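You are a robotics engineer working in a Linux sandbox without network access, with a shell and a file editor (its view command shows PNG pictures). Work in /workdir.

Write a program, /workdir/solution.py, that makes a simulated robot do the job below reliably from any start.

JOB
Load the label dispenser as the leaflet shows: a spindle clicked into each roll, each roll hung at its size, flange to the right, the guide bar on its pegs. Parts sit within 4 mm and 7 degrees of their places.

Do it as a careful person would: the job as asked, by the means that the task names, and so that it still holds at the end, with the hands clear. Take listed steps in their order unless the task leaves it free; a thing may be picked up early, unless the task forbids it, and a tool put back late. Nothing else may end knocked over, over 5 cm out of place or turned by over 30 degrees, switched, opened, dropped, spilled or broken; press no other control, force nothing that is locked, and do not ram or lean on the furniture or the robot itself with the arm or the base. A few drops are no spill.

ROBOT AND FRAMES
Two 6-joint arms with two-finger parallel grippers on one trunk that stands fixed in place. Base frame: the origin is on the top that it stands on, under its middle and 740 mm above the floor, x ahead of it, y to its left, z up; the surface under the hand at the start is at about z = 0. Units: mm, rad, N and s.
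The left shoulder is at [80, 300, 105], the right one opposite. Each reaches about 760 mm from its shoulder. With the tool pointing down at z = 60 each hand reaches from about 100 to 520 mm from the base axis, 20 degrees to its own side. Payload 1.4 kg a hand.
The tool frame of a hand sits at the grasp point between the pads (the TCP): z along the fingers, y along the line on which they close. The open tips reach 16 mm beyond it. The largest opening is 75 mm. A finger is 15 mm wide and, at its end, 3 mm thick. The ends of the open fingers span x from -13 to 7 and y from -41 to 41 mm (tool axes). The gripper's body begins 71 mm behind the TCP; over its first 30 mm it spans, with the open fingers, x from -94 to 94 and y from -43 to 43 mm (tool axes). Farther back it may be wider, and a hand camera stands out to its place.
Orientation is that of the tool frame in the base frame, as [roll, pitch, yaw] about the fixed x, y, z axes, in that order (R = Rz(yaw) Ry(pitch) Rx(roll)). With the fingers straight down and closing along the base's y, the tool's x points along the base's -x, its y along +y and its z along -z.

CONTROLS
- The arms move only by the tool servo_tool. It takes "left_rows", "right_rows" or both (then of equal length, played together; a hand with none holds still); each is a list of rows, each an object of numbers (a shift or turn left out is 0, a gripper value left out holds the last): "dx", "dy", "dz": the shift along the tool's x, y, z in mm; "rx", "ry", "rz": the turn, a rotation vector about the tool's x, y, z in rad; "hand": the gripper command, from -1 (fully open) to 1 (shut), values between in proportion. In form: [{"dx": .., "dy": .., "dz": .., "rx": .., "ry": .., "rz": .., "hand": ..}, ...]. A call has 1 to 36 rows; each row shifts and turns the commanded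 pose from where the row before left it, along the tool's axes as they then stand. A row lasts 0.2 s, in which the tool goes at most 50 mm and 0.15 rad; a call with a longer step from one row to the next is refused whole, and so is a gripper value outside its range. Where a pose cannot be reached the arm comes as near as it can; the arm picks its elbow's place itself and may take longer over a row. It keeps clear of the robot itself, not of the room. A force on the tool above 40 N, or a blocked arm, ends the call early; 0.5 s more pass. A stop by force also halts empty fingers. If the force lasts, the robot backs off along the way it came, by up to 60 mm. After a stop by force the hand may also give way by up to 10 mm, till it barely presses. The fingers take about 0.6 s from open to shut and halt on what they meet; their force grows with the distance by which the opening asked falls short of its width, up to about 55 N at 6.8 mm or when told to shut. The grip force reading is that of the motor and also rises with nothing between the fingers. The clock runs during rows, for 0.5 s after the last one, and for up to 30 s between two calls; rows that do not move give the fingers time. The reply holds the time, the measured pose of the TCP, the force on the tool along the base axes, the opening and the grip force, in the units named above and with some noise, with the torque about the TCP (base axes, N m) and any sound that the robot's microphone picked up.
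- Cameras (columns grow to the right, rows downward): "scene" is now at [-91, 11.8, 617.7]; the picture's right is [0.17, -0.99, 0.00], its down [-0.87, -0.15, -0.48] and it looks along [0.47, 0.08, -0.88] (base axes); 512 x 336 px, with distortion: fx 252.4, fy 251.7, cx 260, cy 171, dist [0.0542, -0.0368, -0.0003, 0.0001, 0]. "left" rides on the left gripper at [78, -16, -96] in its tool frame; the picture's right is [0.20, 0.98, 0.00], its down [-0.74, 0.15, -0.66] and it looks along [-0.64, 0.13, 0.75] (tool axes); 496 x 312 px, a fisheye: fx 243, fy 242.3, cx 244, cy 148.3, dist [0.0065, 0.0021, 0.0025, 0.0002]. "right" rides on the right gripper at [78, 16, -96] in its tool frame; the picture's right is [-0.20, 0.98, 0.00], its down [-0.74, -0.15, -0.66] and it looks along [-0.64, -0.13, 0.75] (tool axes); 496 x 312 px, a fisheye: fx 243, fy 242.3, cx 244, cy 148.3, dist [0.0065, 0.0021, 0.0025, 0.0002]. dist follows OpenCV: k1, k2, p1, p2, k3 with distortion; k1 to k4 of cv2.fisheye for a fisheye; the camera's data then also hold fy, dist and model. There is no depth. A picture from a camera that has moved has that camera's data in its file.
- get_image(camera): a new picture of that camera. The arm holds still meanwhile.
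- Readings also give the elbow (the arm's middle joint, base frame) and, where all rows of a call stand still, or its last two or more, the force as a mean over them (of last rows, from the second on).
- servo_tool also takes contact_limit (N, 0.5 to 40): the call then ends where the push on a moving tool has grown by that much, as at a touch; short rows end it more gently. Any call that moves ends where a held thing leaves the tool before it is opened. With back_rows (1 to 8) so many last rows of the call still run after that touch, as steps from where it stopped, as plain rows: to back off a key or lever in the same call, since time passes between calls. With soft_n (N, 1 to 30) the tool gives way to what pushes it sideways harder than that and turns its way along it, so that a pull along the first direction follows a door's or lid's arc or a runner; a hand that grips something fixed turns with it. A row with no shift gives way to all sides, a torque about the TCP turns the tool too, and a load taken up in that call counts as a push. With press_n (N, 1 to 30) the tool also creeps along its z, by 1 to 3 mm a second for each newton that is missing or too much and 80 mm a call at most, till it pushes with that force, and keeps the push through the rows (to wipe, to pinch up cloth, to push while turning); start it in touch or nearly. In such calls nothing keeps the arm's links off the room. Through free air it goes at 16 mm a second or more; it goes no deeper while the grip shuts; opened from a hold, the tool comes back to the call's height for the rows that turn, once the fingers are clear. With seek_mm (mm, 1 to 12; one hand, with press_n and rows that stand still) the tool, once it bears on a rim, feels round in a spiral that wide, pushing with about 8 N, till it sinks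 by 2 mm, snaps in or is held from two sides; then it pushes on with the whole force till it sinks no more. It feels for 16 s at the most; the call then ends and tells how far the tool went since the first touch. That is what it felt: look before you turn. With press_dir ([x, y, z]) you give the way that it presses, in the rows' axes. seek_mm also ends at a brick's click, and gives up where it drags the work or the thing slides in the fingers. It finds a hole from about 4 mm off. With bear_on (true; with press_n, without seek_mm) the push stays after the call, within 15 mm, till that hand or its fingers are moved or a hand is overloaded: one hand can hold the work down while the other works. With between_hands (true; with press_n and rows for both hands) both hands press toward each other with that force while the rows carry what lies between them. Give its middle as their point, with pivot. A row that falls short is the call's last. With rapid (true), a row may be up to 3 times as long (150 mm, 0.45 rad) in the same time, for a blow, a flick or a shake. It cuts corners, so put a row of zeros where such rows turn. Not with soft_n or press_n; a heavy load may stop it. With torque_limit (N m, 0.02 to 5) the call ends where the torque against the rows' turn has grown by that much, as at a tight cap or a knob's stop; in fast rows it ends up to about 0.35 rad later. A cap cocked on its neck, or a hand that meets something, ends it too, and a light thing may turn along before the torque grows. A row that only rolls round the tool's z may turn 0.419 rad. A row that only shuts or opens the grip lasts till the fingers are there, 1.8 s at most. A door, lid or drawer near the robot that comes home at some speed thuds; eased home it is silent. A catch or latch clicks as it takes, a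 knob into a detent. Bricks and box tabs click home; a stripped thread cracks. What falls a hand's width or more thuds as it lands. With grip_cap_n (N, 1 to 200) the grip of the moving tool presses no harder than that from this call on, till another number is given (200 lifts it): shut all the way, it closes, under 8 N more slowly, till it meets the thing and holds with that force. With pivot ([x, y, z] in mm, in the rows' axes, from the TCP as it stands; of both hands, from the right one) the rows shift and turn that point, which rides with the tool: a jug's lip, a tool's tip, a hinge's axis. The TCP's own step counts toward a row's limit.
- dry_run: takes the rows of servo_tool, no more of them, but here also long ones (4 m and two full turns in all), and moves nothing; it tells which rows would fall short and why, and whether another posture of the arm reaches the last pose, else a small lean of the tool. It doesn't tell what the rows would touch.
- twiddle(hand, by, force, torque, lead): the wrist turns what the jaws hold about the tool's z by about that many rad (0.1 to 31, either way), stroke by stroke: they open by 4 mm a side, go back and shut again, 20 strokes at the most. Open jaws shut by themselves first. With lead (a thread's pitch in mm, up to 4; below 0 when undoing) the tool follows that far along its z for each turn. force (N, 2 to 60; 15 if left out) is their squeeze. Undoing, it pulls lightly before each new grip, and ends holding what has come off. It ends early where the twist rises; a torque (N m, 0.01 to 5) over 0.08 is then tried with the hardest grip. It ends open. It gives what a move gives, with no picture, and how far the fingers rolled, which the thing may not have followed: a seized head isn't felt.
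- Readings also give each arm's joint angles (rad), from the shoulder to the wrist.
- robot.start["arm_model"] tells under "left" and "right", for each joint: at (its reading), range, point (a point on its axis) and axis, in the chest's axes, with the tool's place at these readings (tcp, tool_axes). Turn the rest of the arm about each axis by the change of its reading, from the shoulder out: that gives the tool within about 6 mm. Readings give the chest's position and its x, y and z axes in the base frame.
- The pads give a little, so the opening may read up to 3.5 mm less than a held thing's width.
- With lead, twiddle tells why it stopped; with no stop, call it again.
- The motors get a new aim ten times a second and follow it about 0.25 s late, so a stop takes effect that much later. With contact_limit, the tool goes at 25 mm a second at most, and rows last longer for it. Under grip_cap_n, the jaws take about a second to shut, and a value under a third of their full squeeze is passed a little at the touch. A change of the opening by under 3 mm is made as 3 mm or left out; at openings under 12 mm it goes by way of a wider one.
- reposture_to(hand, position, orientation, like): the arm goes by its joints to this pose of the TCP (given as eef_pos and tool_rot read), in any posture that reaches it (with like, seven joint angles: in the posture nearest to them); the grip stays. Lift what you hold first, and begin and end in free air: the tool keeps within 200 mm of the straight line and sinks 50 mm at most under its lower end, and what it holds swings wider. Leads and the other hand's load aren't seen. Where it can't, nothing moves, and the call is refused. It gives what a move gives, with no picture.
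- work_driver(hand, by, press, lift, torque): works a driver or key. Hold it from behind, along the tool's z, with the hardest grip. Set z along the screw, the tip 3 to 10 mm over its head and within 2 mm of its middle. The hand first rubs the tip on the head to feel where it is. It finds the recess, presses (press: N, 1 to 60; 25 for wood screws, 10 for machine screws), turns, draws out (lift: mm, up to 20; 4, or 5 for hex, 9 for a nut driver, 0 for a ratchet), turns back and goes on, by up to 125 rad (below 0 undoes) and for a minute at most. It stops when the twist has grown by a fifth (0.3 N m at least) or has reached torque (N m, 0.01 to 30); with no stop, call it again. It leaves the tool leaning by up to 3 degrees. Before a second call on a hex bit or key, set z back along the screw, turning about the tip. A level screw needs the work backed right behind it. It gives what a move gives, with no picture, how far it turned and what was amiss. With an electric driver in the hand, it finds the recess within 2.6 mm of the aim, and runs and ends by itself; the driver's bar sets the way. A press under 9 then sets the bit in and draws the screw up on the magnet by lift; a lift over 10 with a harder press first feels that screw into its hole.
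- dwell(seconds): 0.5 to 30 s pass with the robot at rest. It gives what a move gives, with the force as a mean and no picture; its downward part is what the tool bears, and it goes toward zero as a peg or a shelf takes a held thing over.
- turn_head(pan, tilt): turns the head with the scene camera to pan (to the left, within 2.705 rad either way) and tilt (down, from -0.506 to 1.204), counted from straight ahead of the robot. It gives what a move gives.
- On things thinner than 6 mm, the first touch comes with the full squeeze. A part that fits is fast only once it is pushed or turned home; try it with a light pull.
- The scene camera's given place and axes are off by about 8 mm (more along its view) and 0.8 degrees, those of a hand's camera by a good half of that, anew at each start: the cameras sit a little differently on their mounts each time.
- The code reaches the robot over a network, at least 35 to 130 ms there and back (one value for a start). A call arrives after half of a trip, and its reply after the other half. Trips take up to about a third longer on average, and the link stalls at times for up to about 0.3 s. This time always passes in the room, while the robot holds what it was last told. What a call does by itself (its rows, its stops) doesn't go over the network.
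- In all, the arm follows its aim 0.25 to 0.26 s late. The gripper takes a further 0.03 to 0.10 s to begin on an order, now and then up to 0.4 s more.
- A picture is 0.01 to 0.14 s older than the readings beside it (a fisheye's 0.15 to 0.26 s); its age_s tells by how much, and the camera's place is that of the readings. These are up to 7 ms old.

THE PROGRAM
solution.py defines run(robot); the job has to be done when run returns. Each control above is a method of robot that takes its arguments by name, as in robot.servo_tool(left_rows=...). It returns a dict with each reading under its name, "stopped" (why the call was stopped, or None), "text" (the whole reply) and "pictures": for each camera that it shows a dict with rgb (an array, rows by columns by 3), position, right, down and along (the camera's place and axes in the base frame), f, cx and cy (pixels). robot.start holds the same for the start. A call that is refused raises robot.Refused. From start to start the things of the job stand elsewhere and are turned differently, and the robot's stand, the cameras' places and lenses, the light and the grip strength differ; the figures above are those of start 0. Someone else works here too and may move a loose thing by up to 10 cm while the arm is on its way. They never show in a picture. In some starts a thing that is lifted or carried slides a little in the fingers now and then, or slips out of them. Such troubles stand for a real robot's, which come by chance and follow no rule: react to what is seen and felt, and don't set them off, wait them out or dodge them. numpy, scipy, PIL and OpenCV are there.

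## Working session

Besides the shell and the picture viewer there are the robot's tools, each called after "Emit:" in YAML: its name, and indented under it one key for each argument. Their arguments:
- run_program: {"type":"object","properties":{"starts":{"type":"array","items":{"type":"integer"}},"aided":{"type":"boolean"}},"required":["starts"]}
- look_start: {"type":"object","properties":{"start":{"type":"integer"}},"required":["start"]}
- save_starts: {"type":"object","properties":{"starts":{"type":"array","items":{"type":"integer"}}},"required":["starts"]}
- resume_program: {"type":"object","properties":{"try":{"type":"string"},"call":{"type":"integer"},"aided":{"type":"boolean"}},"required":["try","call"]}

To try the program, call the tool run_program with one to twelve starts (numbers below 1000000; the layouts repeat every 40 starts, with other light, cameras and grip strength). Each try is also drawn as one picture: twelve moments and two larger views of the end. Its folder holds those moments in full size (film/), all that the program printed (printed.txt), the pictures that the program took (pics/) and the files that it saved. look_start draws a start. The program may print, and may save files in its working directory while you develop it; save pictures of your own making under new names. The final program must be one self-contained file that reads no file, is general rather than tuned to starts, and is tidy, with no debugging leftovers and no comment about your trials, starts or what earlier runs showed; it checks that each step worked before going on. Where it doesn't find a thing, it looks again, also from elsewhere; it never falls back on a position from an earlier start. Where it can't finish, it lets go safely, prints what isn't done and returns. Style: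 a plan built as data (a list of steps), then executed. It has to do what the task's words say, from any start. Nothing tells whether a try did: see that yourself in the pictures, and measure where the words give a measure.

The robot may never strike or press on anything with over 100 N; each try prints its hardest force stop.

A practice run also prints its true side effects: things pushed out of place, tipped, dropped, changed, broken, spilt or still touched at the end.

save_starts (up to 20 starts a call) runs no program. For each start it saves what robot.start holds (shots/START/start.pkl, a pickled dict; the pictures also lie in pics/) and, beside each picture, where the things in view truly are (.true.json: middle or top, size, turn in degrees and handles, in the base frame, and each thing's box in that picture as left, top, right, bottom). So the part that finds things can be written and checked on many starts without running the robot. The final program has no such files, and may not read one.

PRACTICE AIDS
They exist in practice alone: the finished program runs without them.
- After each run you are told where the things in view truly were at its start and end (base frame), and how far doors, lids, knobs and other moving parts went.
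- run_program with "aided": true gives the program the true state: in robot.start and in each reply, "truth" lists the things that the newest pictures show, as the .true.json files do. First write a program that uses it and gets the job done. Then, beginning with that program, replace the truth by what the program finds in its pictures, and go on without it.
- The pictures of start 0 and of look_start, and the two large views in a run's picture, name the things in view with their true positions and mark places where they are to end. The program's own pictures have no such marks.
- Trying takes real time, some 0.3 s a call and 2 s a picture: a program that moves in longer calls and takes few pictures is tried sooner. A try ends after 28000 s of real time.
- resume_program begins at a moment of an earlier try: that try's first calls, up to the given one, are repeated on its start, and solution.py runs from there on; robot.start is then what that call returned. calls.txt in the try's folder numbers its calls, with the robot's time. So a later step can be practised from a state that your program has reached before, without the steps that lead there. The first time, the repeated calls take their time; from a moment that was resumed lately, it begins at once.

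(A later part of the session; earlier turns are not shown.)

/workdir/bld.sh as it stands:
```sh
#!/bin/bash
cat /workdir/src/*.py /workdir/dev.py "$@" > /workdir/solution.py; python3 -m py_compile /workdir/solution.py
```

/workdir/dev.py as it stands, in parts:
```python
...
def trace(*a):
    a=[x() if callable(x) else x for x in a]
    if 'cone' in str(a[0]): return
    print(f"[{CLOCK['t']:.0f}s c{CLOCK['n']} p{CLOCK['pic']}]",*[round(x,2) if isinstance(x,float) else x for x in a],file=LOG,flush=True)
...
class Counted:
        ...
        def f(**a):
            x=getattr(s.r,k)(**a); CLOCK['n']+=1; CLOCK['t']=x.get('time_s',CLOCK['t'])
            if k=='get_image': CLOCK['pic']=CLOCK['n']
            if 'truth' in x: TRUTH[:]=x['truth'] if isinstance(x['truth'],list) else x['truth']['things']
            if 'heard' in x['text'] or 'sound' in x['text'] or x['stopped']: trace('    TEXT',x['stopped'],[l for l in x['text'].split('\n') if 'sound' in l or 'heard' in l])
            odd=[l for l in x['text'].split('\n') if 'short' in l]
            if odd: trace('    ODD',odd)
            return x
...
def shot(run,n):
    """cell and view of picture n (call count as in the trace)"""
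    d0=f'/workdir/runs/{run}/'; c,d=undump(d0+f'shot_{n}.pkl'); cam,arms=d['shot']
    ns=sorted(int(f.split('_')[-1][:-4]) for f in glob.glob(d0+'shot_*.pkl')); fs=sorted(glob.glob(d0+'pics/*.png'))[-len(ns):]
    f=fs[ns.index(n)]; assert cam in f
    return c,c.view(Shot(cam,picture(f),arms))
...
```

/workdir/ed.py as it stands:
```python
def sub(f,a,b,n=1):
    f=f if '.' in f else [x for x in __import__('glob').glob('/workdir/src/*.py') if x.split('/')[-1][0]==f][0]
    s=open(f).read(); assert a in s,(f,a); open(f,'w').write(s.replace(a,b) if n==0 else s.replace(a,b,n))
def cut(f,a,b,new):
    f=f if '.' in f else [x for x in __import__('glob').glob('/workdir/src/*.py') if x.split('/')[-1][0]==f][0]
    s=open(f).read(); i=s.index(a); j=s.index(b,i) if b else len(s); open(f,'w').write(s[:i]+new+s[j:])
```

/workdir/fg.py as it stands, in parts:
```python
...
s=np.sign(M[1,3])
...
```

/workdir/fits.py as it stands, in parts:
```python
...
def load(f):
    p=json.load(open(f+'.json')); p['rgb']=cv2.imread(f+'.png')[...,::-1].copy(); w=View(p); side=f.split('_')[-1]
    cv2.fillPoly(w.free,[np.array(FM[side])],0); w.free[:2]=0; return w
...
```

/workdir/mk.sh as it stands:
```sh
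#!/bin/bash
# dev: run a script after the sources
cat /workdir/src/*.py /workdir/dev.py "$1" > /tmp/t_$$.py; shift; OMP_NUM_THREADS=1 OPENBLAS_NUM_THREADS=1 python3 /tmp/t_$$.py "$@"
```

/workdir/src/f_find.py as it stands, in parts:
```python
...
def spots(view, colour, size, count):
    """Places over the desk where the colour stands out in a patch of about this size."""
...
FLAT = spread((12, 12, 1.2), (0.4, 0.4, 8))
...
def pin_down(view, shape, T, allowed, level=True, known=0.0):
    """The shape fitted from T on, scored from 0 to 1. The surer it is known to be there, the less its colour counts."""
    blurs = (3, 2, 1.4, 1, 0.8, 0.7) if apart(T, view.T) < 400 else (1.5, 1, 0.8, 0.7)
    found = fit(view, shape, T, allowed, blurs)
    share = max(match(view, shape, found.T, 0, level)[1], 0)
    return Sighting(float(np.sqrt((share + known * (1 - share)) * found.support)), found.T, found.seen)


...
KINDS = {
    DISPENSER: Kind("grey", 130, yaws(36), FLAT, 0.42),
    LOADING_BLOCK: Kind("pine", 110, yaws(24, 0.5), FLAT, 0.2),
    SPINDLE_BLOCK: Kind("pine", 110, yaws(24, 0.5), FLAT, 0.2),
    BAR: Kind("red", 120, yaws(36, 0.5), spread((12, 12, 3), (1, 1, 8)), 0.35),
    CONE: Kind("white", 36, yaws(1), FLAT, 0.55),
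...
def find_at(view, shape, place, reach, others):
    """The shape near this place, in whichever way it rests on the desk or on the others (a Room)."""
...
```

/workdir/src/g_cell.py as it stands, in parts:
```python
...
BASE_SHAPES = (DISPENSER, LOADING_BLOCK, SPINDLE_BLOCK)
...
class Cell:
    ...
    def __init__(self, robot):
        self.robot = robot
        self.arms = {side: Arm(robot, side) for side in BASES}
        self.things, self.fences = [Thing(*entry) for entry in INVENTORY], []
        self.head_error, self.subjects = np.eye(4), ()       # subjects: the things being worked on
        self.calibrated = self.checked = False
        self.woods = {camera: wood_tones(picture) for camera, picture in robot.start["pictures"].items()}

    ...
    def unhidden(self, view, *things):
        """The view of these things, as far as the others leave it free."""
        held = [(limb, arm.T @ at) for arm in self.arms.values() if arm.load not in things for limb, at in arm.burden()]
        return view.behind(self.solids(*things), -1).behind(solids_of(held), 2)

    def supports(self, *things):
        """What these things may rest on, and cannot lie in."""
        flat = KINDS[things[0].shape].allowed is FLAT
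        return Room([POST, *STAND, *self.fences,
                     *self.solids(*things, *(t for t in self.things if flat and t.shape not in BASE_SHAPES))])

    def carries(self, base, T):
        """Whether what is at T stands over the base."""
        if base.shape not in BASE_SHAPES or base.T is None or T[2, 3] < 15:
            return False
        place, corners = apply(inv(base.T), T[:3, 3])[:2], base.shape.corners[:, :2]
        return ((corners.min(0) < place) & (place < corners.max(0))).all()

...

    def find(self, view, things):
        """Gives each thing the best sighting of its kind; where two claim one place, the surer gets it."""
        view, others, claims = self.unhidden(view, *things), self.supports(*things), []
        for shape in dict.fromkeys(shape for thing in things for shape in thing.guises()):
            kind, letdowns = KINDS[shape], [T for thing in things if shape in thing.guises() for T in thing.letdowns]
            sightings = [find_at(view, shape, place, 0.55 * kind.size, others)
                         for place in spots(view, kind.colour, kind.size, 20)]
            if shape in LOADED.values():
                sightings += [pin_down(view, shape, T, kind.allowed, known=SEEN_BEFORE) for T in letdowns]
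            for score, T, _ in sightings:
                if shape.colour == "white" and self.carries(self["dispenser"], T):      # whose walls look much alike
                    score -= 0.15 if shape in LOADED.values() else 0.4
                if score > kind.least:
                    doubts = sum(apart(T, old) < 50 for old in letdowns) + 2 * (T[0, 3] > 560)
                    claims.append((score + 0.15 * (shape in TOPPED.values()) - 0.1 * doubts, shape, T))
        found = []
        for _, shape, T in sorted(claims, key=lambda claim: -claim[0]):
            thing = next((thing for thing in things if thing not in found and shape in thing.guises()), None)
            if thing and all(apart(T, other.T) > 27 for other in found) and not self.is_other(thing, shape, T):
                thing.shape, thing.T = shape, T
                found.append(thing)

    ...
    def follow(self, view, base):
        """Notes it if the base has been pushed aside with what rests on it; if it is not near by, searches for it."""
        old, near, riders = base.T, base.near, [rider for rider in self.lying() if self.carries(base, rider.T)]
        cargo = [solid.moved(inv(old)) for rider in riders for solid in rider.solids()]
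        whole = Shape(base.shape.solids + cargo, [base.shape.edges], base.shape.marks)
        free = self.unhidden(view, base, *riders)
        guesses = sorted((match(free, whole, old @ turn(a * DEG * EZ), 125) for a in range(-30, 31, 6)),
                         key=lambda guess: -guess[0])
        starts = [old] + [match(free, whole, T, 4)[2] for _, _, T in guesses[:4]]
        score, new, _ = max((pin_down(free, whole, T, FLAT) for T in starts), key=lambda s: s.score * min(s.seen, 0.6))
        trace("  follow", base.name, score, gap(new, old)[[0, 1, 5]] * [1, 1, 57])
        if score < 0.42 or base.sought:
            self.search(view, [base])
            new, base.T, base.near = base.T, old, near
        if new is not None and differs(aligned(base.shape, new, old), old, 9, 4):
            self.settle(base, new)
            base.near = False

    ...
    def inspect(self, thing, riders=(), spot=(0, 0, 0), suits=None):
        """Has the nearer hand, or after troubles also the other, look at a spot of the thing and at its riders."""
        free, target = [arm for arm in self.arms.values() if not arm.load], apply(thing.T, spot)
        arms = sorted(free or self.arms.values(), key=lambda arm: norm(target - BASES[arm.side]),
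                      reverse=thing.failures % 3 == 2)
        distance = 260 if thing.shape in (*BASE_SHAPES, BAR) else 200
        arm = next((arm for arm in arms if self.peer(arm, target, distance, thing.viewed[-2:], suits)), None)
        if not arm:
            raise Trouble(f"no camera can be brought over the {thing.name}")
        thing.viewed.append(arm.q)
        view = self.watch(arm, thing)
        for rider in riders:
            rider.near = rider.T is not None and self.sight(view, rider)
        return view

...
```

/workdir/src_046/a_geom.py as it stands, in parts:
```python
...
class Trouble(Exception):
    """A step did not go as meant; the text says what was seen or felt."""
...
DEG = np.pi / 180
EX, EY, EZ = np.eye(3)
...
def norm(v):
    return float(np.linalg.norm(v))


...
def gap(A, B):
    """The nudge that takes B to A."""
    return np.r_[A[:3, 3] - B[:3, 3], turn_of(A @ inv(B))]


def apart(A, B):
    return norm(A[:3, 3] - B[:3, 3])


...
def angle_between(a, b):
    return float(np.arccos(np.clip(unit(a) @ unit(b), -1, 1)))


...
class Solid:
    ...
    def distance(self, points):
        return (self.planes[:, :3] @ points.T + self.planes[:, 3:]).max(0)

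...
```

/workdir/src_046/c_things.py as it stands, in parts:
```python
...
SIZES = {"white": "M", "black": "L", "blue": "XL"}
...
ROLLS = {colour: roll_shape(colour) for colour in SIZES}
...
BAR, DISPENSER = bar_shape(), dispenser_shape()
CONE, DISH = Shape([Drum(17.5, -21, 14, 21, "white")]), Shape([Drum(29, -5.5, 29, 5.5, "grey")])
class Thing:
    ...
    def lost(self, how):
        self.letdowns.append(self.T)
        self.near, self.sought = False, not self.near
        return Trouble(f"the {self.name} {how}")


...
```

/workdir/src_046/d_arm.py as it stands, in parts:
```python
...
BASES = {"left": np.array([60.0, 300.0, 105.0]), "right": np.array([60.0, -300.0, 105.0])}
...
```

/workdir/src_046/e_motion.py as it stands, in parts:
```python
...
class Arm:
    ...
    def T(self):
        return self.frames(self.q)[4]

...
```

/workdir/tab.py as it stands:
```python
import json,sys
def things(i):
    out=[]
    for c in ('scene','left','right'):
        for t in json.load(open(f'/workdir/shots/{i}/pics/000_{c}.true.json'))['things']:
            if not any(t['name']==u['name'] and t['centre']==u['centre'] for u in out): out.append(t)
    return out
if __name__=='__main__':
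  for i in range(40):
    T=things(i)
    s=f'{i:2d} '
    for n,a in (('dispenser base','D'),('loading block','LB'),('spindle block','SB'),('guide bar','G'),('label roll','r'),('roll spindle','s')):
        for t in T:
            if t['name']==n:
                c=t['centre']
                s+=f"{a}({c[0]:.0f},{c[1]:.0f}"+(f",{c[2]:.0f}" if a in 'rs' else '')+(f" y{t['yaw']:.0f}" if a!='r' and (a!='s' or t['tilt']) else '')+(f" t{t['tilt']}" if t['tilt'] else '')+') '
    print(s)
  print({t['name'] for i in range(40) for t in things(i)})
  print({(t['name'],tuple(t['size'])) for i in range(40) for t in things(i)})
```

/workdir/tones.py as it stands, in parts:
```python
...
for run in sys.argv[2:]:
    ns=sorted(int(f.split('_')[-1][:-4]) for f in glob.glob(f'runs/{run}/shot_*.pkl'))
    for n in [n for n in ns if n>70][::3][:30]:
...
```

```bash
cd /workdir && cat > /tmp/e.py <<'EOF'
from ed import *
sub('g','''        score, new, _ = max((pin_down(free, whole, T, FLAT) for T in starts), key=lambda s: s.score * min(s.seen, 0.6))
        trace("  follow", base.name, score, gap(new, old)[[0, 1, 5]] * [1, 1, 57])
        if score < 0.42 or base.sought:
''','''        best = max((pin_down(free, whole, T, FLAT) for T in starts), key=lambda s: s.score * min(s.seen, 0.6))
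        new = best.T if best.score > 0.42 else None
        trace("  follow", base.name, best.score, gap(best.T, old)[[0, 1, 5]] * [1, 1, 57])
        if not riders and (new is None or base.sought):
''')
sub('g','''            raise Trouble(f"no camera can be brought over the {thing.name}")
''','''            raise thing.lost("seems to lie where no camera gets near")
''')
sub('g','''                    doubts = sum(apart(T, old) < 50 for old in letdowns) + 2 * (T[0, 3] > 560)
''','''                    doubts = sum(apart(T, old) < 50 for old in letdowns) + 2 * self.is_remote(T)
''')
sub('g','''    def find(self, view, things):''','''    def is_remote(self, T):
        """Whether T is hardly within reach, or close against a fence."""
        return (min(norm((T[:3, 3] - base)[:2]) for base in BASES.values()) > 490
                or any(fence.distance(T[None, :3, 3])[0] < 20 for fence in self.fences))

    def find(self, view, things):''')
EOF
PYTHONPATH=/workdir python3 /tmp/e.py; cat fg.py | head -50; cat sv.py | head -60
```

```text
import pickle
np.set_printoptions(precision=1, suppress=True, linewidth=160)
log=pickle.load(open('runs/006_start0/log.pkl','rb'))
l=log[1]; r=l['read']; v=View(l['pic']); Tt=pose(Rotation.from_euler('xyz',r['left_tool_rot']).as_matrix(),r['left_eef_pos'])
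M=nudge(inv(Tt)@v.T,np.array([-5.5,-1,3.5,-.36*DEG,0,.09*DEG])); print(M[:3,3],[ (x['read']['left_width'],x['read']['right_width']) for x in log[1:11]])
def bp(zp,ax,val):
    uv=(np.array(zp,float)+.5)/4-.5+[40,90]; d=v.rays(uv)@M[:3,:3].T
    return M[:3,3]+d*((val-M[ax,3])/d[:,ax])[:,None]
print('A',bp([(549,55),(545,110),(293,583),(452,745),(333,502),(432,745),(490,450),(420,300)],1,-37.5))
print('B',bp([(1103,146),(1074,200),(1035,570),(1325,685),(1285,590),(1172,692),(1200,380)],1,37.5))
for x in (2,5):
  print(x,'outer',bp([(535,46),(437,162),(113,448),(78,520),(1115,143),(1190,262),(1410,540),(1472,717),(880,700),(870,845)],0,x))
# scene view of the left hand
l=[x for x in log if x['cam']=='scene' and x['tag']=='shape'][0]; r=l['read']; v=View(l['pic']); Tt=pose(Rotation.from_euler('xyz',r['left_tool_rot']).as_matrix(),r['left_eef_pos'])
M=inv(Tt)@v.T; print(M[:3,3])
from scipy.optimize import least_squares
def uvs(zp): return (np.array(zp,float)-[0,888]+.5)/4-.5+[0,30]
s=np.sign(M[1,3])
P=np.array([[6,-s*37.5,12],[6,s*39,12],[73,-17,-93]]); 
print(v.project(apply(inv(M),P)),uvs([(864,1101),(776,1188),(725,1535)]))
r=least_squares(lambda d:np.r_[(v.project(apply(inv(nudge(M,d)),P))-uvs([(864,1101),(776,1188),(725,1535)])).ravel(),d*[.1,.1,.1,30,30,30]],np.zeros(6)); M=nudge(M,r.x); print(r.x,r.fun)
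def bp2(zp,ax,val):
    d=v.rays(uvs(zp))@M[:3,:3].T
    return M[:3,3]+d*((val-M[ax,3])/d[:,ax])[:,None]
print('far pad',bp2([(864,1101),(835,1073),(700,1058),(622,1047),(560,1015),(512,965),(492,980),(612,1115),(780,1172)],1,-s*37.5))
print('near back',bp2([(218,1085),(240,1055),(558,1372),(575,1348)],1,s*55))
print('cam',bp2([(684,1520),(767,1520),(728,1578),(728,1490)],1,-16))
print('motors',bp2([(345,1205),(490,1340),(405,1410),(280,1280),(0,1290),(60,1510),(230,1262)],1,0))
sys.path.insert(0,'/workdir')
from tab import things as alltruth
class R: pass
def truepose(t):
    T=shift(*t['centre'])@turn(t['yaw']*DEG*EZ)
    return T@shift(0,12.5,-32) if t['name']=='dispenser base' else T
def scenes(a):
    i=int(a.split('start')[1].split('/')[0]) if 'start' in a else int(a)
    r=R(); r.start=start(i%40); c=Cell(r)
    if 'start' in a:
        q=np.array([0,-.5,2.0,.3,np.pi/2,0]) if '007' in a else HOME
        p=picture(sorted(glob.glob(f'runs/{a}/pics/*_scene.png'))[1]); c.woods['scene']=wood_tones(p); sh=Shot('scene',p,{s:(q,75) for s in BASES})
    else: sh=Shot('scene',r.start['pictures']['scene'],{s:(a.q,75) for s,a in c.arms.items()})
    c.fences=fences(c.view(sh))
    if 'start' not in a: c.fences[1]=box((-400,900),(640,900),(0,900))
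    return i%40,c,c.view(sh)
ims=[]
for a in sys.argv[1:]:
    t0=time.time(); i,c,w=scenes(a); O=c.fences+STAND; T=alltruth(i); im=None; out=f'{i}:'
    N={DISPENSER:'dispenser base',LOADING_BLOCK:'loading block',SPINDLE_BLOCK:'spindle block',BAR:'guide bar',SPINDLE:'roll spindle',CONE:'cone holder',DISH:'cone dish'}
    for group in ([DISPENSER],[BAR],[LOADING_BLOCK],[SPINDLE_BLOCK],[*ROLLS.values()]+[SPINDLE]*3+[CONE]*3+[DISH]*3):
        S=find(w,group,Room(O)); new=[]
        for s,shape in zip(S,group):
            out+=' '+shape_name(shape)[:2]
            if not s: out+='--'; continue
            new+=Thing('',shape,s.T).solids(); name=N.get(shape,'label roll')
            d=[(norm(truepose(t)[:2,3]-s.T[:2,3]),t) for t in T if t['name']==name]; d,t=min(d,key=lambda x:x[0]) if d else (-1,None)
            out+=f'({100*s.score:.0f},{d:.0f}'+(f",t{angle_between(s.T[:3,2],EZ)/DEG:.0f}/{t['tilt']}" if KINDS[shape].allowed is LOOSE else '')+')'
            im=draw(w,shape,s.T,2,im)
        O=O+new; w=w.behind(new,0)
    print(out,round(time.time()-t0,1)); ims.append(im[60:520])
cv2.imwrite('v/a.png',grid(ims[:6],2))
```

```bash
cd /workdir && cat > x.py <<'EOF'
import io
from tab import things as alltruth
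LOG=io.StringIO()
part=int(sys.argv[1])
seen={}
for r in sorted(glob.glob('/workdir/runs/0[34]*_start*')):
    if glob.glob(r+'/shot_5.pkl') or glob.glob(r+'/shot_7.pkl'): seen[int(r.split('start')[1])]=r
out=[]
for s,r in sorted(seen.items())[part::2]:
    run=os.path.basename(r)
    ns=sorted(int(f.split('_')[-1][:-4]) for f in glob.glob(r+'/shot_*.pkl'))
    try:
        n=next(n for n in ns if (lambda d:d['shot'][0]=='scene' and d['rest']['calibrated'])(pickle.load(open(f'{r}/shot_{n}.pkl','rb'))))
        c,v=shot(run,n)
    except Exception as e: print(run,'skip',repr(e)); continue
    plain=copy.copy(v); plain.depth=v.depth*(v.depth>5e3)
    flat=[t for t in c.things if t.shape in (*BASE_SHAPES,BAR)]
    small=[t for t in c.things if t not in flat]
    for t in c.things: t.T=None
    for t in flat: c.find(plain,[t])
    u=c.unhidden(plain,*small); others=c.supports(*small)
    c.find(plain,small)
    rolls=[np.array(t['centre']) for t in alltruth(s%40) if t['name']=='label roll']
    shape=ROLLS['white']; k=KINDS[shape]; L=[]
    for p in spots(u,k.colour,k.size,20):
        x=find_at(u,shape,p,.55*k.size,others)
        if x.score>k.least and not any(t.T is not None and t.shape in (CONE,DISH) and apart(t.T,x.T)<27 for t in small):
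            L.append((x.score-.4*c.carries(c['dispenser'],x.T)-.2*c.is_remote(x.T),angle_between(x.T[:3,2],EZ)/DEG,min(norm(q-x.T[:3,3]) for q in rolls)<15,x.T[:3,3]))
    good=max((l for l in L if l[2]),default=None,key=lambda l:l[0]); bad=sorted((l for l in L if not l[2]),key=lambda l:-l[0])[:2]
    errs=[round(min(norm(q-c[f'{k} roll'].T[:3,3]) for q in rolls)) if c[f'{k} roll'].T is not None else -1 for k in SIZES]
    print(s,errs,good and f'{good[0]:.2f} t{good[1]:.0f}',' | '.join(f'{b[0]:.2f} t{b[1]:.0f} {b[3][:2].round()}' for b in bad),flush=True)
EOF
(./mk.sh x.py 0 > o1.txt 2>&1 &) ; ./mk.sh x.py 1 > o2.txt 2>&1; sleep 20; cat o1.txt o2.txt
```

```text
15 [3, 3, 2] 0.81 t2 0.70 t47 [ 377. -385.] | 0.64 t54 [ 199. -386.]
18 [3, 3, 3] 0.82 t2 0.49 t87 [ 346. -594.] | 0.46 t34 [ 257. -674.]
20 [5, 5, 12] 0.86 t2 0.30 t84 [266. 137.] | 0.19 t72 [240. 129.]
22 [4, 3, 1] 0.86 t39 0.72 t99 [ 501. -300.] | 0.61 t54 [ 197. -387.]
24 [2, 3, 3] 0.81 t28 0.69 t47 [ 374. -384.] | 0.57 t83 [ 317. -631.]
26 [1, 2, 1] 0.79 t1 0.64 t125 [599. 435.] | 0.55 t84 [ 311. -641.]
28 [3, 2, 6] 0.86 t2 0.60 t124 [603. 435.] | 0.47 t86 [ 249. -601.]
30 [1, 3, 2] 0.83 t33 0.69 t53 [ 254. -476.] | 0.62 t50 [606. 528.]
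32 [2, 7, 3] 0.86 t2 0.60 t82 [ 320. -635.] | 0.52 t49 [593. 530.]
34 [5, 6, 4] 0.87 t3 0.55 t83 [ 324. -530.] | 0.31 t79 [258. 239.]
36 [2, 10, 8] 0.85 t2 0.60 t55 [606. 434.] | 0.37 t88 [343.  18.]
38 [2, 1, 6] 0.85 t0 0.65 t125 [600. 435.] | 0.54 t84 [ 307. -636.]
40 [1, 15, 1] 0.86 t2 0.69 t47 [ 372. -386.] | 0.68 t50 [ 283. -385.]
42 [2, 4, 1] 0.80 t2 0.66 t53 [ 285. -288.] | 0.53 t83 [ 319. -528.]
44 [2, 12, 2] 0.86 t3 0.70 t53 [ 199. -383.] | 0.68 t47 [ 375. -387.]
46 [4, 17, 3] 0.84 t2 0.66 t53 [ 202. -382.] | 0.52 t89 [ 344. -594.]
54 [2, 2, 2] 0.83 t1 0.54 t126 [601. 433.] | 0.43 t52 [355. -39.]
73 [1, 11, 2] 0.85 t0 0.61 t124 [605. 436.] | 0.34 t58 [319. -15.]
85 [3, 8, 7] 0.87 t3 0.71 t101 [ 449. -346.] | 0.70 t52 [557. 482.]
204 [2, 12, 2] 0.86 t2 0.64 t54 [ 195. -386.] | 0.25 t64 [309.  91.]
212 [6, 3, 2] 0.87 t20 0.58 t54 [609. 427.] | 0.47 t87 [ 247. -604.]
228 [2, 4, 2] 0.85 t1 0.59 t56 [612. 426.] | 0.47 t87 [ 250. -602.]
239 [4, 3, 2] 0.83 t1 0.69 t50 [ 289. -382.] | 0.52 t83 [ 321. -635.]
245 [4, 16, 6] 0.86 t2 0.45 t113 [ 205. -566.] | 0.30 t92 [ 227. -129.]
258 [3, 1, 3] 0.83 t3 0.65 t49 [ 284. -384.] | 0.59 t53 [ 342. -495.]
16 [2, 11, 2] 0.83 t1 0.75 t40 [ 388. -492.] | 0.65 t124 [593. 435.]
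19 [1, 3, 2] 0.86 t2 0.64 t53 [ 194. -387.] | 0.48 t71 [ 336. -599.]
21 [3, 2, 4] 0.86 t1 0.23 t108 [316. 120.] | 0.18 t24 [348.  84.]
23 [2, 6, 2] 0.85 t1 0.65 t45 [ 385. -395.] | 0.50 t91 [ 337. -593.]
25 [2, 14, 4] 0.84 t1 0.70 t54 [ 200. -384.] | 0.68 t47 [ 376. -382.]
27 [2, 12, 4] 0.85 t1 0.60 t125 [599. 433.] | 0.34 t76 [332.  15.]
29 [1, 3, 2] 0.87 t1 0.70 t47 [ 376. -384.] | 0.69 t54 [ 199. -386.]
31 [1, 13, 9] 0.82 t2 0.60 t126 [596. 436.] | 0.35 t94 [ 284. -131.]
33 [1, 13, 2] 0.85 t1 0.64 t125 [592. 434.] | 0.35 t74 [293.  56.]
35 [1, 10, 2] 0.84 t2 0.51 t81 [ 287. -597.] | 0.47 t48 [593. 530.]
37 [3, 15, 2] 0.80 t2 0.65 t125 [600. 434.] | 0.28 t93 [ 237. -139.]
39 [2, 5, 1] 0.84 t1 0.33 t92 [ 260. -117.] | 0.32 t94 [305.  80.]
41 [3, 2, 11] 0.81 t2 0.63 t56 [ 193. -329.] | 0.48 t74 [ 332. -533.]
43 [2, 4, 2] 0.86 t2 0.55 t79 [ 274. -611.] | 0.39 t92 [ 328. -127.]
45 [3, 9, 5] 0.87 t2 0.45 t86 [ 202. -551.] | 0.29 t79 [253.  11.]
47 [3, 6, 3] 0.82 t3 0.68 t47 [ 376. -385.] | 0.67 t50 [ 287. -386.]
61 [3, 3, 2] 0.86 t2 0.40 t64 [270.  40.] | 0.23 t75 [315. 118.]
80 [3, 15, 3] 0.86 t2 0.67 t54 [ 196. -387.] | 0.60 t82 [ 319. -641.]
93 [1, 13, 21] 0.86 t2 0.70 t53 [ 196. -387.] | 0.49 t94 [ 345. -600.]
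206 [2, 3, 2] 0.85 t2 0.66 t50 [ 288. -386.] | 0.49 t92 [ 344. -597.]
223 [1, 2, 2] 0.87 t2 0.70 t47 [ 371. -383.] | 0.53 t82 [ 313. -630.]
233 [1, 10, 2] 0.85 t0 0.66 t47 [ 253. -578.] | 0.53 t55 [595. 427.]
240 [2, 9, 3] 0.86 t1 0.69 t47 [ 375. -384.] | 0.68 t49 [612. 528.]
247 [2, 3, 2] 0.82 t2 0.67 t47 [ 375. -385.] | 0.66 t49 [ 286. -387.]
```

```bash
cd /workdir && cat > /tmp/e.py <<'EOF'
from ed import *
sub('g','''                    doubts = sum(apart(T, old) < 50 for old in letdowns) + 2 * self.is_remote(T)
''','''                    on_edge = shape in ROLLS.values() and T[2, 2] < 0.74
                    doubts = sum(apart(T, old) < 50 for old in letdowns) + 2 * self.is_remote(T) + on_edge
''')
EOF
PYTHONPATH=/workdir python3 /tmp/e.py; ./bld.sh e.py; grep -n "TROUBLE" runs/047_start{223,80}/trace.txt; grep -n "  end " runs/047_*/trace.txt | cut -c1-110; grep -B8 -A3 TROUBLE runs/047_start223/trace.txt | cut -c1-150
```

```text
runs/047_start223/trace.txt:275:[882s c538 p538] TROUBLE the guide bar is not where it was
runs/047_start80/trace.txt:92:[340s c169 p119] TROUBLE the spindle stops 12 mm above its place
runs/047_start204/trace.txt:289:[905s c579 p579]   end 117.5 [ -6.24  86.58 219.76]
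runs/047_start204/trace.txt:291:[915s c583 p583]   end 117.0 [ -1.05 -91.29 174.09]
runs/047_start212/trace.txt:305:[947s c584 p584]   end 118.5 [ 16.61  30.35 221.85]
runs/047_start212/trace.txt:307:[958s c588 p588]   end 117.0 [ 13.03 -83.44 173.13]
runs/047_start223/trace.txt:309:[979s c596 p596]   end 118.0 [ 13.82 106.76 247.2 ]
runs/047_start223/trace.txt:311:[988s c600 p600]   end 117.5 [  17.85 -128.32  219.86]
runs/047_start61/trace.txt:262:[896s c521 p521]   end 117.5 [ 15.5   88.42 229.78]
runs/047_start61/trace.txt:264:[906s c525 p525]   end 118.0 [ -4.75 -32.57 231.23]
runs/047_start61/trace.txt:278:[958s c544 p544]   end 117.5 [ 22.01  51.8  211.07]
runs/047_start61/trace.txt:280:[969s c548 p548]   end 118.5 [ -3.24 -32.91 232.91]
runs/047_start73/trace.txt:286:[931s c555 p555]   end 117.0 [ -5.11  90.06 220.61]
runs/047_start73/trace.txt:288:[942s c559 p559]   end 118.5 [ 16.42 -87.02 172.42]
runs/047_start80/trace.txt:339:[1042s c641 p641]   end 117.5 [ 17.32  33.15 221.54]
runs/047_start80/trace.txt:341:[1052s c645 p645]   end 118.0 [  -1.51 -104.15  222.22]
runs/047_start93/trace.txt:289:[972s c591 p591]   end 116.5 [ -9.03  86.12 217.9 ]
runs/047_start93/trace.txt:291:[982s c595 p595]   end 118.5 [ 35.15 -25.76 195.52]
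[860s c527 p527]   clings? 0.76 0.32
[863s c530 p530]   sight dispenser 0.77 [298.94  66.79   0.69] 0 err [1.5 0.2 0.7] t0
[863s c530 p530]   sight blue roll 0.75 [291.26  -1.67  51.79] 90 err [ 1.3  0.3 -0.2] t90
[863s c530 p530] == put the guide bar on its pegs
[874s c534 p534]   sight guide bar 0.91 [143.27  46.03   6.03] 0 err [-2.7  1.   0. ] t0
[874s c534 p534] == put the guide bar on its pegs
[874s c534 p534] guide bar take L w14z3t0x108 tilt0 c2.4
[882s c538 p538]   sight guide bar 0.0 [146.05  45.87   6.73] 0 err [-36.9 -89.1   0.7] t0
[882s c538 p538] TROUBLE the guide bar is not where it was
[890s c543 p543]   sight guide bar 0.72 [181.64 136.42   5.79] 0 err [-1.4  1.4 -0.2] t0
[890s c543 p543] == put the guide bar on its pegs
[899s c546 p546]   sight dispenser 0.74 [294.13  67.41   0.62] 0 err [-3.1  0.7  0.7] t0
```

Emit:
run_program:
  starts: [85,62,63,64,65,66,67,68,69,70,71,72]
  aided: true

```text
start 85: the program ran to its end; ended at 1010 s after 617 calls; force stops 0; side effects: none; picture: runs/048_start85/film.png
truly, at the start (base frame, mm): dispenser base middle [245.0, -35.0, 32.0], turned -90.0 degrees; label roll middle [273.0, 243.0, 28.0], turned -88.0 degrees; label roll middle [374.0, 67.0, 10.0], turned -151.0 degrees; label roll middle [157.0, 269.0, 24.0], turned 100.0 degrees; guide bar middle [94.0, 59.0, 6.0], turned 99.0 degrees; roll spindle middle [316.0, -269.0, 15.0], turned 21.0 degrees; roll spindle middle [260.0, -200.0, 28.0], turned 90.0 degrees; roll spindle middle [340.0, -200.0, 28.0], turned 90.0 degrees; cone holder middle [350.0, -372.0, 21.0], turned -90.0 degrees; loading block middle [273.0, 243.0, 9.0], turned -88.0 degrees; cone holder middle [265.0, -372.0, 21.0], turned -90.0 degrees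; spindle block middle [260.0, -200.0, 9.0], turned -90.0 degrees; cone dish middle [349.0, -455.0, 6.0], turned -90.0 degrees; cone dish middle [257.0, -455.0, 6.0], turned -90.0 degrees; cone holder middle [180.0, -372.0, 21.0], turned -90.0 degrees; label dispenser leaflet middle [529.0, 59.0, 133.0], turned -90.0 degrees
truly, at the end (base frame, mm): dispenser base middle [245.0, -35.0, 32.0], turned -90.0 degrees; label roll middle [257.0, 39.0, 52.0], turned 180.0 degrees; label roll middle [258.0, -34.0, 52.0], turned 180.0 degrees; label roll middle [257.0, -105.0, 52.0], turned 0.0 degrees; guide bar middle [218.0, -34.0, 21.0], turned 90.0 degrees; roll spindle middle [257.0, -106.0, 52.0], turned -180.0 degrees; roll spindle middle [257.0, 38.0, 52.0], turned 0.0 degrees; roll spindle middle [258.0, -36.0, 52.0], turned 0.0 degrees
The dispenser is loaded.

start 62: the program ran to its end; ended at 884 s after 564 calls; force stops 0; side effects: none; picture: runs/048_start62/film.png
truly, at the start (base frame, mm): dispenser base middle [295.0, 47.0, 32.0], turned -92.0 degrees; label roll middle [312.0, 222.0, 24.0], turned 178.0 degrees; label roll middle [416.0, 203.0, 20.0], turned 20.0 degrees; label roll middle [223.0, 270.0, 28.0], turned 6.0 degrees; guide bar middle [122.0, 13.0, 6.0], turned 100.0 degrees; roll spindle middle [246.0, -152.0, 28.0], turned 91.0 degrees; roll spindle middle [412.0, -238.0, 15.0], turned -103.0 degrees; roll spindle middle [418.0, -79.0, 15.0], turned -132.0 degrees; cone holder middle [400.0, -322.0, 21.0], turned -90.0 degrees; cone holder middle [315.0, -322.0, 21.0], turned -90.0 degrees; loading block middle [303.0, 265.0, 9.0], turned -94.0 degrees; cone dish middle [399.0, -405.0, 6.0], turned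 -90.0 degrees; cone dish middle [307.0, -405.0, 6.0], turned -90.0 degrees; spindle block middle [326.0, -151.0, 9.0], turned -89.0 degrees; cone holder middle [230.0, -322.0, 21.0], turned -90.0 degrees; cone dish middle [215.0, -405.0, 6.0], turned -90.0 degrees
truly, at the end (base frame, mm): dispenser base middle [295.0, 47.0, 32.0], turned -92.0 degrees; label roll middle [309.0, 118.0, 52.0], turned -2.0 degrees; label roll middle [307.0, 49.0, 52.0], turned -2.0 degrees; label roll middle [305.0, -23.0, 52.0], turned 177.0 degrees; guide bar middle [267.0, 48.0, 21.0], turned 88.0 degrees; roll spindle middle [307.0, 48.0, 52.0], turned -2.0 degrees; roll spindle middle [305.0, -25.0, 52.0], turned 177.0 degrees; roll spindle middle [309.0, 117.0, 52.0], turned -2.0 degrees
lay roll L on the loading block: the black roll is not where it was
The dispenser is loaded.

start 63: the program ran to its end; ended at 973 s after 633 calls; force stops 0; side effects: none; picture: runs/048_start63/film.png
truly, at the start (base frame, mm): dispenser base middle [285.0, 68.0, 32.0], turned -95.0 degrees; label roll middle [319.0, 301.0, 28.0], turned -115.0 degrees; label roll middle [440.0, 276.0, 23.0], turned 140.0 degrees; label roll middle [253.0, 356.0, 28.0], turned 173.0 degrees; guide bar middle [146.0, 45.0, 6.0], turned -85.0 degrees; roll spindle middle [231.0, -122.0, 28.0], turned 89.0 degrees; roll spindle middle [274.0, -249.0, 15.0], turned -54.0 degrees; roll spindle middle [346.0, -236.0, 15.0], turned -125.0 degrees; cone holder middle [400.0, -322.0, 21.0], turned -90.0 degrees; cone holder middle [315.0, -322.0, 21.0], turned -90.0 degrees; loading block middle [319.0, 301.0, 9.0], turned -115.0 degrees; cone dish middle [399.0, -405.0,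 6.0], turned -90.0 degrees; cone dish middle [307.0, -405.0, 6.0], turned -90.0 degrees; cone holder middle [230.0, -322.0, 21.0], turned -90.0 degrees; spindle block middle [311.0, -124.0, 9.0], turned -91.0 degrees; cone dish middle [215.0, -405.0, 6.0], turned -90.0 degrees
truly, at the end (base frame, mm): dispenser base middle [285.0, 68.0, 32.0], turned -95.0 degrees; label roll middle [304.0, 141.0, 52.0], turned -5.0 degrees; label roll middle [297.0, 70.0, 52.0], turned -5.0 degrees; label roll middle [291.0, -2.0, 52.0], turned -5.0 degrees; guide bar middle [257.0, 71.0, 21.0], turned 85.0 degrees; roll spindle middle [304.0, 139.0, 52.0], turned 175.0 degrees; roll spindle middle [290.0, -3.0, 52.0], turned -5.0 degrees; roll spindle middle [297.0, 68.0, 52.0], turned 175.0 degrees
The dispenser is loaded.

start 64: the program ran to its end; ended at 940 s after 600 calls; force stops 0; side effects: none; picture: runs/048_start64/film.png
truly, at the start (base frame, mm): dispenser base middle [278.0, 69.0, 32.0], turned -90.0 degrees; label roll middle [289.0, 338.0, 23.0], turned -92.0 degrees; label roll middle [390.0, 223.0, 10.0], turned 56.0 degrees; label roll middle [217.0, 295.0, 28.0], turned 10.0 degrees; guide bar middle [139.0, 119.0, 6.0], turned 85.0 degrees; roll spindle middle [196.0, -142.0, 28.0], turned 91.0 degrees; roll spindle middle [205.0, -208.0, 15.0], turned -24.0 degrees; roll spindle middle [275.0, -241.0, 15.0], turned -79.0 degrees; cone holder middle [400.0, -322.0, 21.0], turned -90.0 degrees; cone holder middle [315.0, -322.0, 21.0], turned -90.0 degrees; loading block middle [297.0, 294.0, 9.0], turned -90.0 degrees; cone dish middle [399.0, -405.0, 6.0], turned -90.0 degrees; cone dish middle [307.0, -405.0, 6.0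], turned -90.0 degrees; cone holder middle [230.0, -322.0, 21.0], turned -90.0 degrees; spindle block middle [276.0, -141.0, 9.0], turned -89.0 degrees; cone dish middle [215.0, -405.0, 6.0], turned -90.0 degrees
truly, at the end (base frame, mm): dispenser base middle [275.0, 125.0, 32.0], turned -90.0 degrees; label roll middle [287.0, 199.0, 52.0], turned -180.0 degrees; label roll middle [288.0, 128.0, 52.0], turned -180.0 degrees; label roll middle [288.0, 56.0, 52.0], turned -180.0 degrees; guide bar middle [248.0, 125.0, 21.0], turned -90.0 degrees; roll spindle middle [287.0, 198.0, 52.0], turned -180.0 degrees; roll spindle middle [288.0, 127.0, 52.0], turned -180.0 degrees; roll spindle middle [288.0, 54.0, 52.0], turned 0.0 degrees
The dispenser is loaded.

start 65: the program ran to its end; ended at 892 s after 556 calls; force stops 0; side effects: none; picture: runs/048_start65/film.png
truly, at the start (base frame, mm): dispenser base middle [272.0, 62.0, 32.0], turned -89.0 degrees; label roll middle [305.0, 253.0, 28.0], turned -83.0 degrees; label roll middle [371.0, 323.0, 10.0], turned -175.0 degrees; label roll middle [204.0, 266.0, 28.0], turned 145.0 degrees; guide bar middle [174.0, 62.0, 6.0], turned -93.0 degrees; roll spindle middle [371.0, -219.0, 15.0], turned 53.0 degrees; roll spindle middle [286.0, -111.0, 28.0], turned 89.0 degrees; roll spindle middle [398.0, -26.0, 15.0], turned 22.0 degrees; cone holder middle [400.0, -322.0, 21.0], turned -90.0 degrees; cone holder middle [315.0, -322.0, 21.0], turned -90.0 degrees; loading block middle [305.0, 253.0, 9.0], turned -83.0 degrees; cone dish middle [399.0, -405.0, 6.0], turned -90.0 degrees; cone dish middle [307.0, -405.0, 6.0], turned -90.0 degrees; cone holder middle [230.0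, -322.0, 21.0], turned -90.0 degrees; spindle block middle [286.0, -111.0, 9.0], turned -91.0 degrees; cone dish middle [215.0, -405.0, 6.0], turned -90.0 degrees
truly, at the end (base frame, mm): dispenser base middle [272.0, 62.0, 32.0], turned -89.0 degrees; label roll middle [283.0, 136.0, 52.0], turned 1.0 degrees; label roll middle [284.0, 65.0, 52.0], turned 1.0 degrees; label roll middle [285.0, -8.0, 52.0], turned 1.0 degrees; guide bar middle [244.0, 61.0, 21.0], turned -89.0 degrees; roll spindle middle [286.0, -10.0, 52.0], turned -179.0 degrees; roll spindle middle [284.0, 63.0, 52.0], turned 1.0 degrees; roll spindle middle [283.0, 134.0, 52.0], turned -179.0 degrees
The dispenser is loaded.

start 66: the program ran to its end; ended at 930 s after 573 calls; force stops 0; side effects: none; picture: runs/048_start66/film.png
truly, at the start (base frame, mm): dispenser base middle [318.0, -24.0, 32.0], turned -87.0 degrees; label roll middle [337.0, 239.0, 10.0], turned 61.0 degrees; label roll middle [444.0, 235.0, 10.0], turned 20.0 degrees; label roll middle [250.0, 236.0, 10.0], turned -121.0 degrees; guide bar middle [142.0, 35.0, 6.0], turned 84.0 degrees; roll spindle middle [166.0, -205.0, 28.0], turned 67.0 degrees; roll spindle middle [240.0, -237.0, 28.0], turned 67.0 degrees; roll spindle middle [313.0, -268.0, 28.0], turned 67.0 degrees; cone holder middle [400.0, -422.0, 21.0], turned -90.0 degrees; cone holder middle [315.0, -422.0, 21.0], turned -90.0 degrees; loading block middle [310.0, 155.0, 9.0], turned -90.0 degrees; spindle block middle [240.0, -237.0, 9.0], turned -113.0 degrees; cone holder middle [230.0, -422.0, 21.0], turned -90.0 degrees; cone dish middle [399.0, -505.0, 6.0], turned -90.0 degrees; cone dish middle [307.0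, -505.0, 6.0], turned -90.0 degrees; label dispenser leaflet middle [560.0, -48.0, 133.0], turned -92.0 degrees
truly, at the end (base frame, mm): dispenser base middle [318.0, -24.0, 32.0], turned -87.0 degrees; label roll middle [327.0, 49.0, 52.0], turned 3.0 degrees; label roll middle [330.0, -21.0, 52.0], turned 3.0 degrees; label roll middle [333.0, -93.0, 52.0], turned -177.0 degrees; guide bar middle [290.0, -26.0, 21.0], turned 93.0 degrees; roll spindle middle [327.0, 47.0, 52.0], turned 3.0 degrees; roll spindle middle [330.0, -23.0, 52.0], turned 3.0 degrees; roll spindle middle [333.0, -95.0, 52.0], turned -177.0 degrees
The dispenser is loaded.

start 67: the program ran to its end; ended at 908 s after 566 calls; force stops 0; side effects: none; picture: runs/048_start67/film.png
truly, at the start (base frame, mm): dispenser base middle [324.0, -52.0, 32.0], turned -89.0 degrees; label roll middle [245.0, 127.0, 28.0], turned -88.0 degrees; label roll middle [370.0, 197.0, 10.0], turned -16.0 degrees; label roll middle [140.0, 184.0, 10.0], turned 177.0 degrees; guide bar middle [153.0, -49.0, 6.0], turned -99.0 degrees; roll spindle middle [169.0, -294.0, 28.0], turned 107.0 degrees; roll spindle middle [246.0, -271.0, 28.0], turned 107.0 degrees; roll spindle middle [438.0, -171.0, 15.0], turned 52.0 degrees; cone holder middle [400.0, -422.0, 21.0], turned -90.0 degrees; cone holder middle [315.0, -422.0, 21.0], turned -90.0 degrees; spindle block middle [246.0, -271.0, 9.0], turned -73.0 degrees; cone holder middle [230.0, -422.0, 21.0], turned -90.0 degrees; cone dish middle [399.0, -505.0, 6.0], turned -90.0 degrees; loading block middle [245.0, 127.0, 9.0], turned -88.0 degrees; cone dish middle [307.0, -505.0, 6.0], turned -90.0 degrees; label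 dispenser leaflet middle [574.0, -50.0, 133.0], turned -90.0 degrees
truly, at the end (base frame, mm): dispenser base middle [324.0, -52.0, 32.0], turned -89.0 degrees; label roll middle [335.0, 22.0, 52.0], turned 1.0 degrees; label roll middle [337.0, -49.0, 52.0], turned -179.0 degrees; label roll middle [338.0, -121.0, 52.0], turned -178.0 degrees; guide bar middle [297.0, -52.0, 21.0], turned 91.0 degrees; roll spindle middle [338.0, -123.0, 52.0], turned 2.0 degrees; roll spindle middle [337.0, -51.0, 52.0], turned 1.0 degrees; roll spindle middle [335.0, 21.0, 52.0], turned 1.0 degrees
lay roll L on the loading block: the black roll is not where it was
The dispenser is loaded.

start 68: the program ran to its end; ended at 922 s after 565 calls; force stops 0; side effects: none; picture: runs/048_start68/film.png
truly, at the start (base frame, mm): dispenser base middle [358.0, -40.0, 32.0], turned -68.0 degrees; label roll middle [236.0, 193.0, 28.0], turned -99.0 degrees; label roll middle [340.0, 181.0, 28.0], turned 149.0 degrees; label roll middle [198.0, 56.0, 10.0], turned -33.0 degrees; guide bar middle [102.0, -88.0, 6.0], turned 88.0 degrees; roll spindle middle [305.0, -324.0, 15.0], turned 70.0 degrees; roll spindle middle [296.0, -243.0, 28.0], turned 84.0 degrees; roll spindle middle [429.0, -329.0, 15.0], turned -176.0 degrees; spindle block middle [296.0, -243.0, 9.0], turned -96.0 degrees; cone holder middle [400.0, -422.0, 21.0], turned -90.0 degrees; cone holder middle [315.0, -422.0, 21.0], turned -90.0 degrees; loading block middle [236.0, 193.0, 9.0], turned -99.0 degrees; cone holder middle [230.0, -422.0, 21.0], turned -90.0 degrees; cone dish middle [399.0, -505.0, 6.0], turned -90.0 degrees; cone dish middle [307.0, -505.0, 6.0], turned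 -90.0 degrees; cone dish middle [215.0, -505.0, 6.0], turned -90.0 degrees
truly, at the end (base frame, mm): dispenser base middle [358.0, -40.0, 32.0], turned -68.0 degrees; label roll middle [343.0, 33.0, 52.0], turned -158.0 degrees; label roll middle [369.0, -34.0, 52.0], turned -158.0 degrees; label roll middle [395.0, -100.0, 52.0], turned -158.0 degrees; guide bar middle [333.0, -50.0, 21.0], turned -68.0 degrees; roll spindle middle [370.0, -35.0, 52.0], turned 22.0 degrees; roll spindle middle [343.0, 32.0, 52.0], turned 22.0 degrees; roll spindle middle [396.0, -101.0, 52.0], turned -158.0 degrees
The dispenser is loaded.

start 69: the program ran to its end; ended at 914 s after 589 calls; force stops 0; side effects: none; picture: runs/048_start69/film.png
truly, at the start (base frame, mm): dispenser base middle [295.0, 23.0, 32.0], turned -87.0 degrees; label roll middle [225.0, 258.0, 28.0], turned 90.0 degrees; label roll middle [366.0, 273.0, 24.0], turned -5.0 degrees; label roll middle [248.0, 354.0, 10.0], turned 18.0 degrees; guide bar middle [153.0, 30.0, 6.0], turned -87.0 degrees; roll spindle middle [180.0, -199.0, 28.0], turned 104.0 degrees; roll spindle middle [257.0, -179.0, 28.0], turned 104.0 degrees; roll spindle middle [424.0, -117.0, 15.0], turned 59.0 degrees; cone holder middle [400.0, -322.0, 21.0], turned -90.0 degrees; cone holder middle [315.0, -322.0, 21.0], turned -90.0 degrees; cone dish middle [399.0, -405.0, 6.0], turned -90.0 degrees; cone dish middle [307.0, -405.0, 6.0], turned -90.0 degrees; loading block middle [244.0, 252.0, 9.0], turned -80.0 degrees; cone holder middle [230.0, -322.0, 21.0], turned -90.0 degrees; spindle block middle [257.0, -179.0, 9.0], turned -76.0 degrees; cone dish middle [215.0, -405.0, 6.0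], turned -90.0 degrees
truly, at the end (base frame, mm): dispenser base middle [295.0, 23.0, 32.0], turned -87.0 degrees; label roll middle [304.0, 97.0, 52.0], turned -177.0 degrees; label roll middle [308.0, 26.0, 52.0], turned -177.0 degrees; label roll middle [310.0, -46.0, 52.0], turned -177.0 degrees; guide bar middle [267.0, 21.0, 21.0], turned -87.0 degrees; roll spindle middle [310.0, -47.0, 52.0], turned 3.0 degrees; roll spindle middle [308.0, 24.0, 52.0], turned 3.0 degrees; roll spindle middle [304.0, 95.0, 52.0], turned 3.0 degrees
The dispenser is loaded.

start 70: the program ran to its end; ended at 1028 s after 654 calls; force stops 0; side effects: none; picture: runs/048_start70/film.png
truly, at the start (base frame, mm): dispenser base middle [283.0, 31.0, 32.0], turned -85.0 degrees; label roll middle [343.0, 205.0, 24.0], turned 87.0 degrees; label roll middle [404.0, 310.0, 19.0], turned -60.0 degrees; label roll middle [292.0, 352.0, 10.0], turned -61.0 degrees; guide bar middle [162.0, 30.0, 6.0], turned -84.0 degrees; roll spindle middle [99.0, -144.0, 28.0], turned 81.0 degrees; roll spindle middle [178.0, -156.0, 28.0], turned 81.0 degrees; roll spindle middle [404.0, -26.0, 15.0], turned 147.0 degrees; cone holder middle [400.0, -322.0, 21.0], turned -90.0 degrees; cone holder middle [315.0, -322.0, 21.0], turned -90.0 degrees; loading block middle [305.0, 247.0, 9.0], turned -89.0 degrees; cone dish middle [399.0, -405.0, 6.0], turned -90.0 degrees; cone dish middle [307.0, -405.0, 6.0], turned -90.0 degrees; cone holder middle [230.0, -322.0, 21.0], turned -90.0 degrees; cone dish middle [215.0, -405.0, 6.0], turned -90.0 degrees; thread stand leaflet middle [584.0, -500.0, 133.0], turned -90.0 degrees
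truly, at the end (base frame, mm): dispenser base middle [283.0, 31.0, 32.0], turned -85.0 degrees; label roll middle [289.0, 107.0, 52.0], turned -175.0 degrees; label roll middle [295.0, 34.0, 52.0], turned 5.0 degrees; label roll middle [301.0, -38.0, 52.0], turned -175.0 degrees; guide bar middle [255.0, 28.0, 21.0], turned -85.0 degrees; roll spindle middle [302.0, -39.0, 52.0], turned 5.0 degrees; roll spindle middle [295.0, 32.0, 52.0], turned 5.0 degrees; roll spindle middle [289.0, 105.0, 52.0], turned 5.0 degrees
The dispenser is loaded.

start 71: the program ran to its end; ended at 918 s after 598 calls; force stops 0; side effects: none; picture: runs/048_start71/film.png
truly, at the start (base frame, mm): dispenser base middle [284.0, -31.0, 32.0], turned -93.0 degrees; label roll middle [311.0, 246.0, 10.0], turned -77.0 degrees; label roll middle [454.0, 229.0, 10.0], turned 71.0 degrees; label roll middle [201.0, 206.0, 19.0], turned -62.0 degrees; guide bar middle [178.0, -67.0, 6.0], turned -91.0 degrees; roll spindle middle [174.0, -248.0, 28.0], turned 61.0 degrees; roll spindle middle [244.0, -288.0, 28.0], turned 61.0 degrees; roll spindle middle [420.0, -200.0, 15.0], turned 2.0 degrees; cone holder middle [400.0, -422.0, 21.0], turned -90.0 degrees; cone holder middle [315.0, -422.0, 21.0], turned -90.0 degrees; spindle block middle [244.0, -288.0, 9.0], turned -119.0 degrees; loading block middle [305.0, 150.0, 9.0], turned -88.0 degrees; cone holder middle [230.0, -422.0, 21.0], turned -90.0 degrees; cone dish middle [399.0, -505.0, 6.0], turned -90.0 degrees; cone dish middle [307.0, -505.0, 6.0], turned -90.0 degrees; label dispenser leaflet middle [581.0, -66.0, 133.0], turned -91.0 degrees
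truly, at the end (base frame, mm): dispenser base middle [284.0, -31.0, 32.0], turned -93.0 degrees; label roll middle [299.0, 42.0, 52.0], turned -3.0 degrees; label roll middle [296.0, -32.0, 52.0], turned -3.0 degrees; label roll middle [293.0, -102.0, 52.0], turned -3.0 degrees; guide bar middle [256.0, -30.0, 21.0], turned -93.0 degrees; roll spindle middle [296.0, -34.0, 52.0], turned 177.0 degrees; roll spindle middle [293.0, -104.0, 52.0], turned -3.0 degrees; roll spindle middle [299.0, 40.0, 52.0], turned -3.0 degrees
lay roll M on the loading block: the white roll is not where it was
The dispenser is loaded.

start 72: the program ran to its end; ended at 1024 s after 646 calls; force stops 0; side effects: none; picture: runs/048_start72/film.png
truly, at the start (base frame, mm): dispenser base middle [296.0, 22.0, 32.0], turned -88.0 degrees; label roll middle [362.0, 288.0, 28.0], turned 122.0 degrees; label roll middle [425.0, 135.0, 10.0], turned 47.0 degrees; label roll middle [171.0, 249.0, 10.0], turned -146.0 degrees; guide bar middle [179.0, 34.0, 6.0], turned 90.0 degrees; roll spindle middle [134.0, -203.0, 15.0], turned 163.0 degrees; roll spindle middle [324.0, -216.0, 15.0], turned 47.0 degrees; roll spindle middle [522.0, -236.0, 15.0], turned -44.0 degrees; cone holder middle [400.0, -322.0, 21.0], turned -90.0 degrees; loading block middle [325.0, 291.0, 9.0], turned -97.0 degrees; cone holder middle [315.0, -322.0, 21.0], turned -90.0 degrees; cone dish middle [399.0, -405.0, 6.0], turned -90.0 degrees; cone dish middle [307.0, -405.0, 6.0], turned -90.0 degrees; cone holder middle [230.0, -322.0, 21.0], turned -90.0 degrees; spindle block middle [310.0, -150.0, 9.0], turned -90.0 degrees; cone dish middle [215.0, -405.0, 6.0], turned -90.0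 degrees
truly, at the end (base frame, mm): dispenser base middle [315.0, 70.0, 32.0], turned -89.0 degrees; label roll middle [326.0, 144.0, 52.0], turned -179.0 degrees; label roll middle [328.0, 71.0, 52.0], turned 1.0 degrees; label roll middle [329.0, 1.0, 52.0], turned 1.0 degrees; guide bar middle [288.0, 69.0, 21.0], turned -89.0 degrees; roll spindle middle [328.0, 69.0, 52.0], turned -179.0 degrees; roll spindle middle [326.0, 143.0, 52.0], turned 1.0 degrees; roll spindle middle [329.0, -1.0, 52.0], turned 1.0 degrees
The dispenser is loaded.
```

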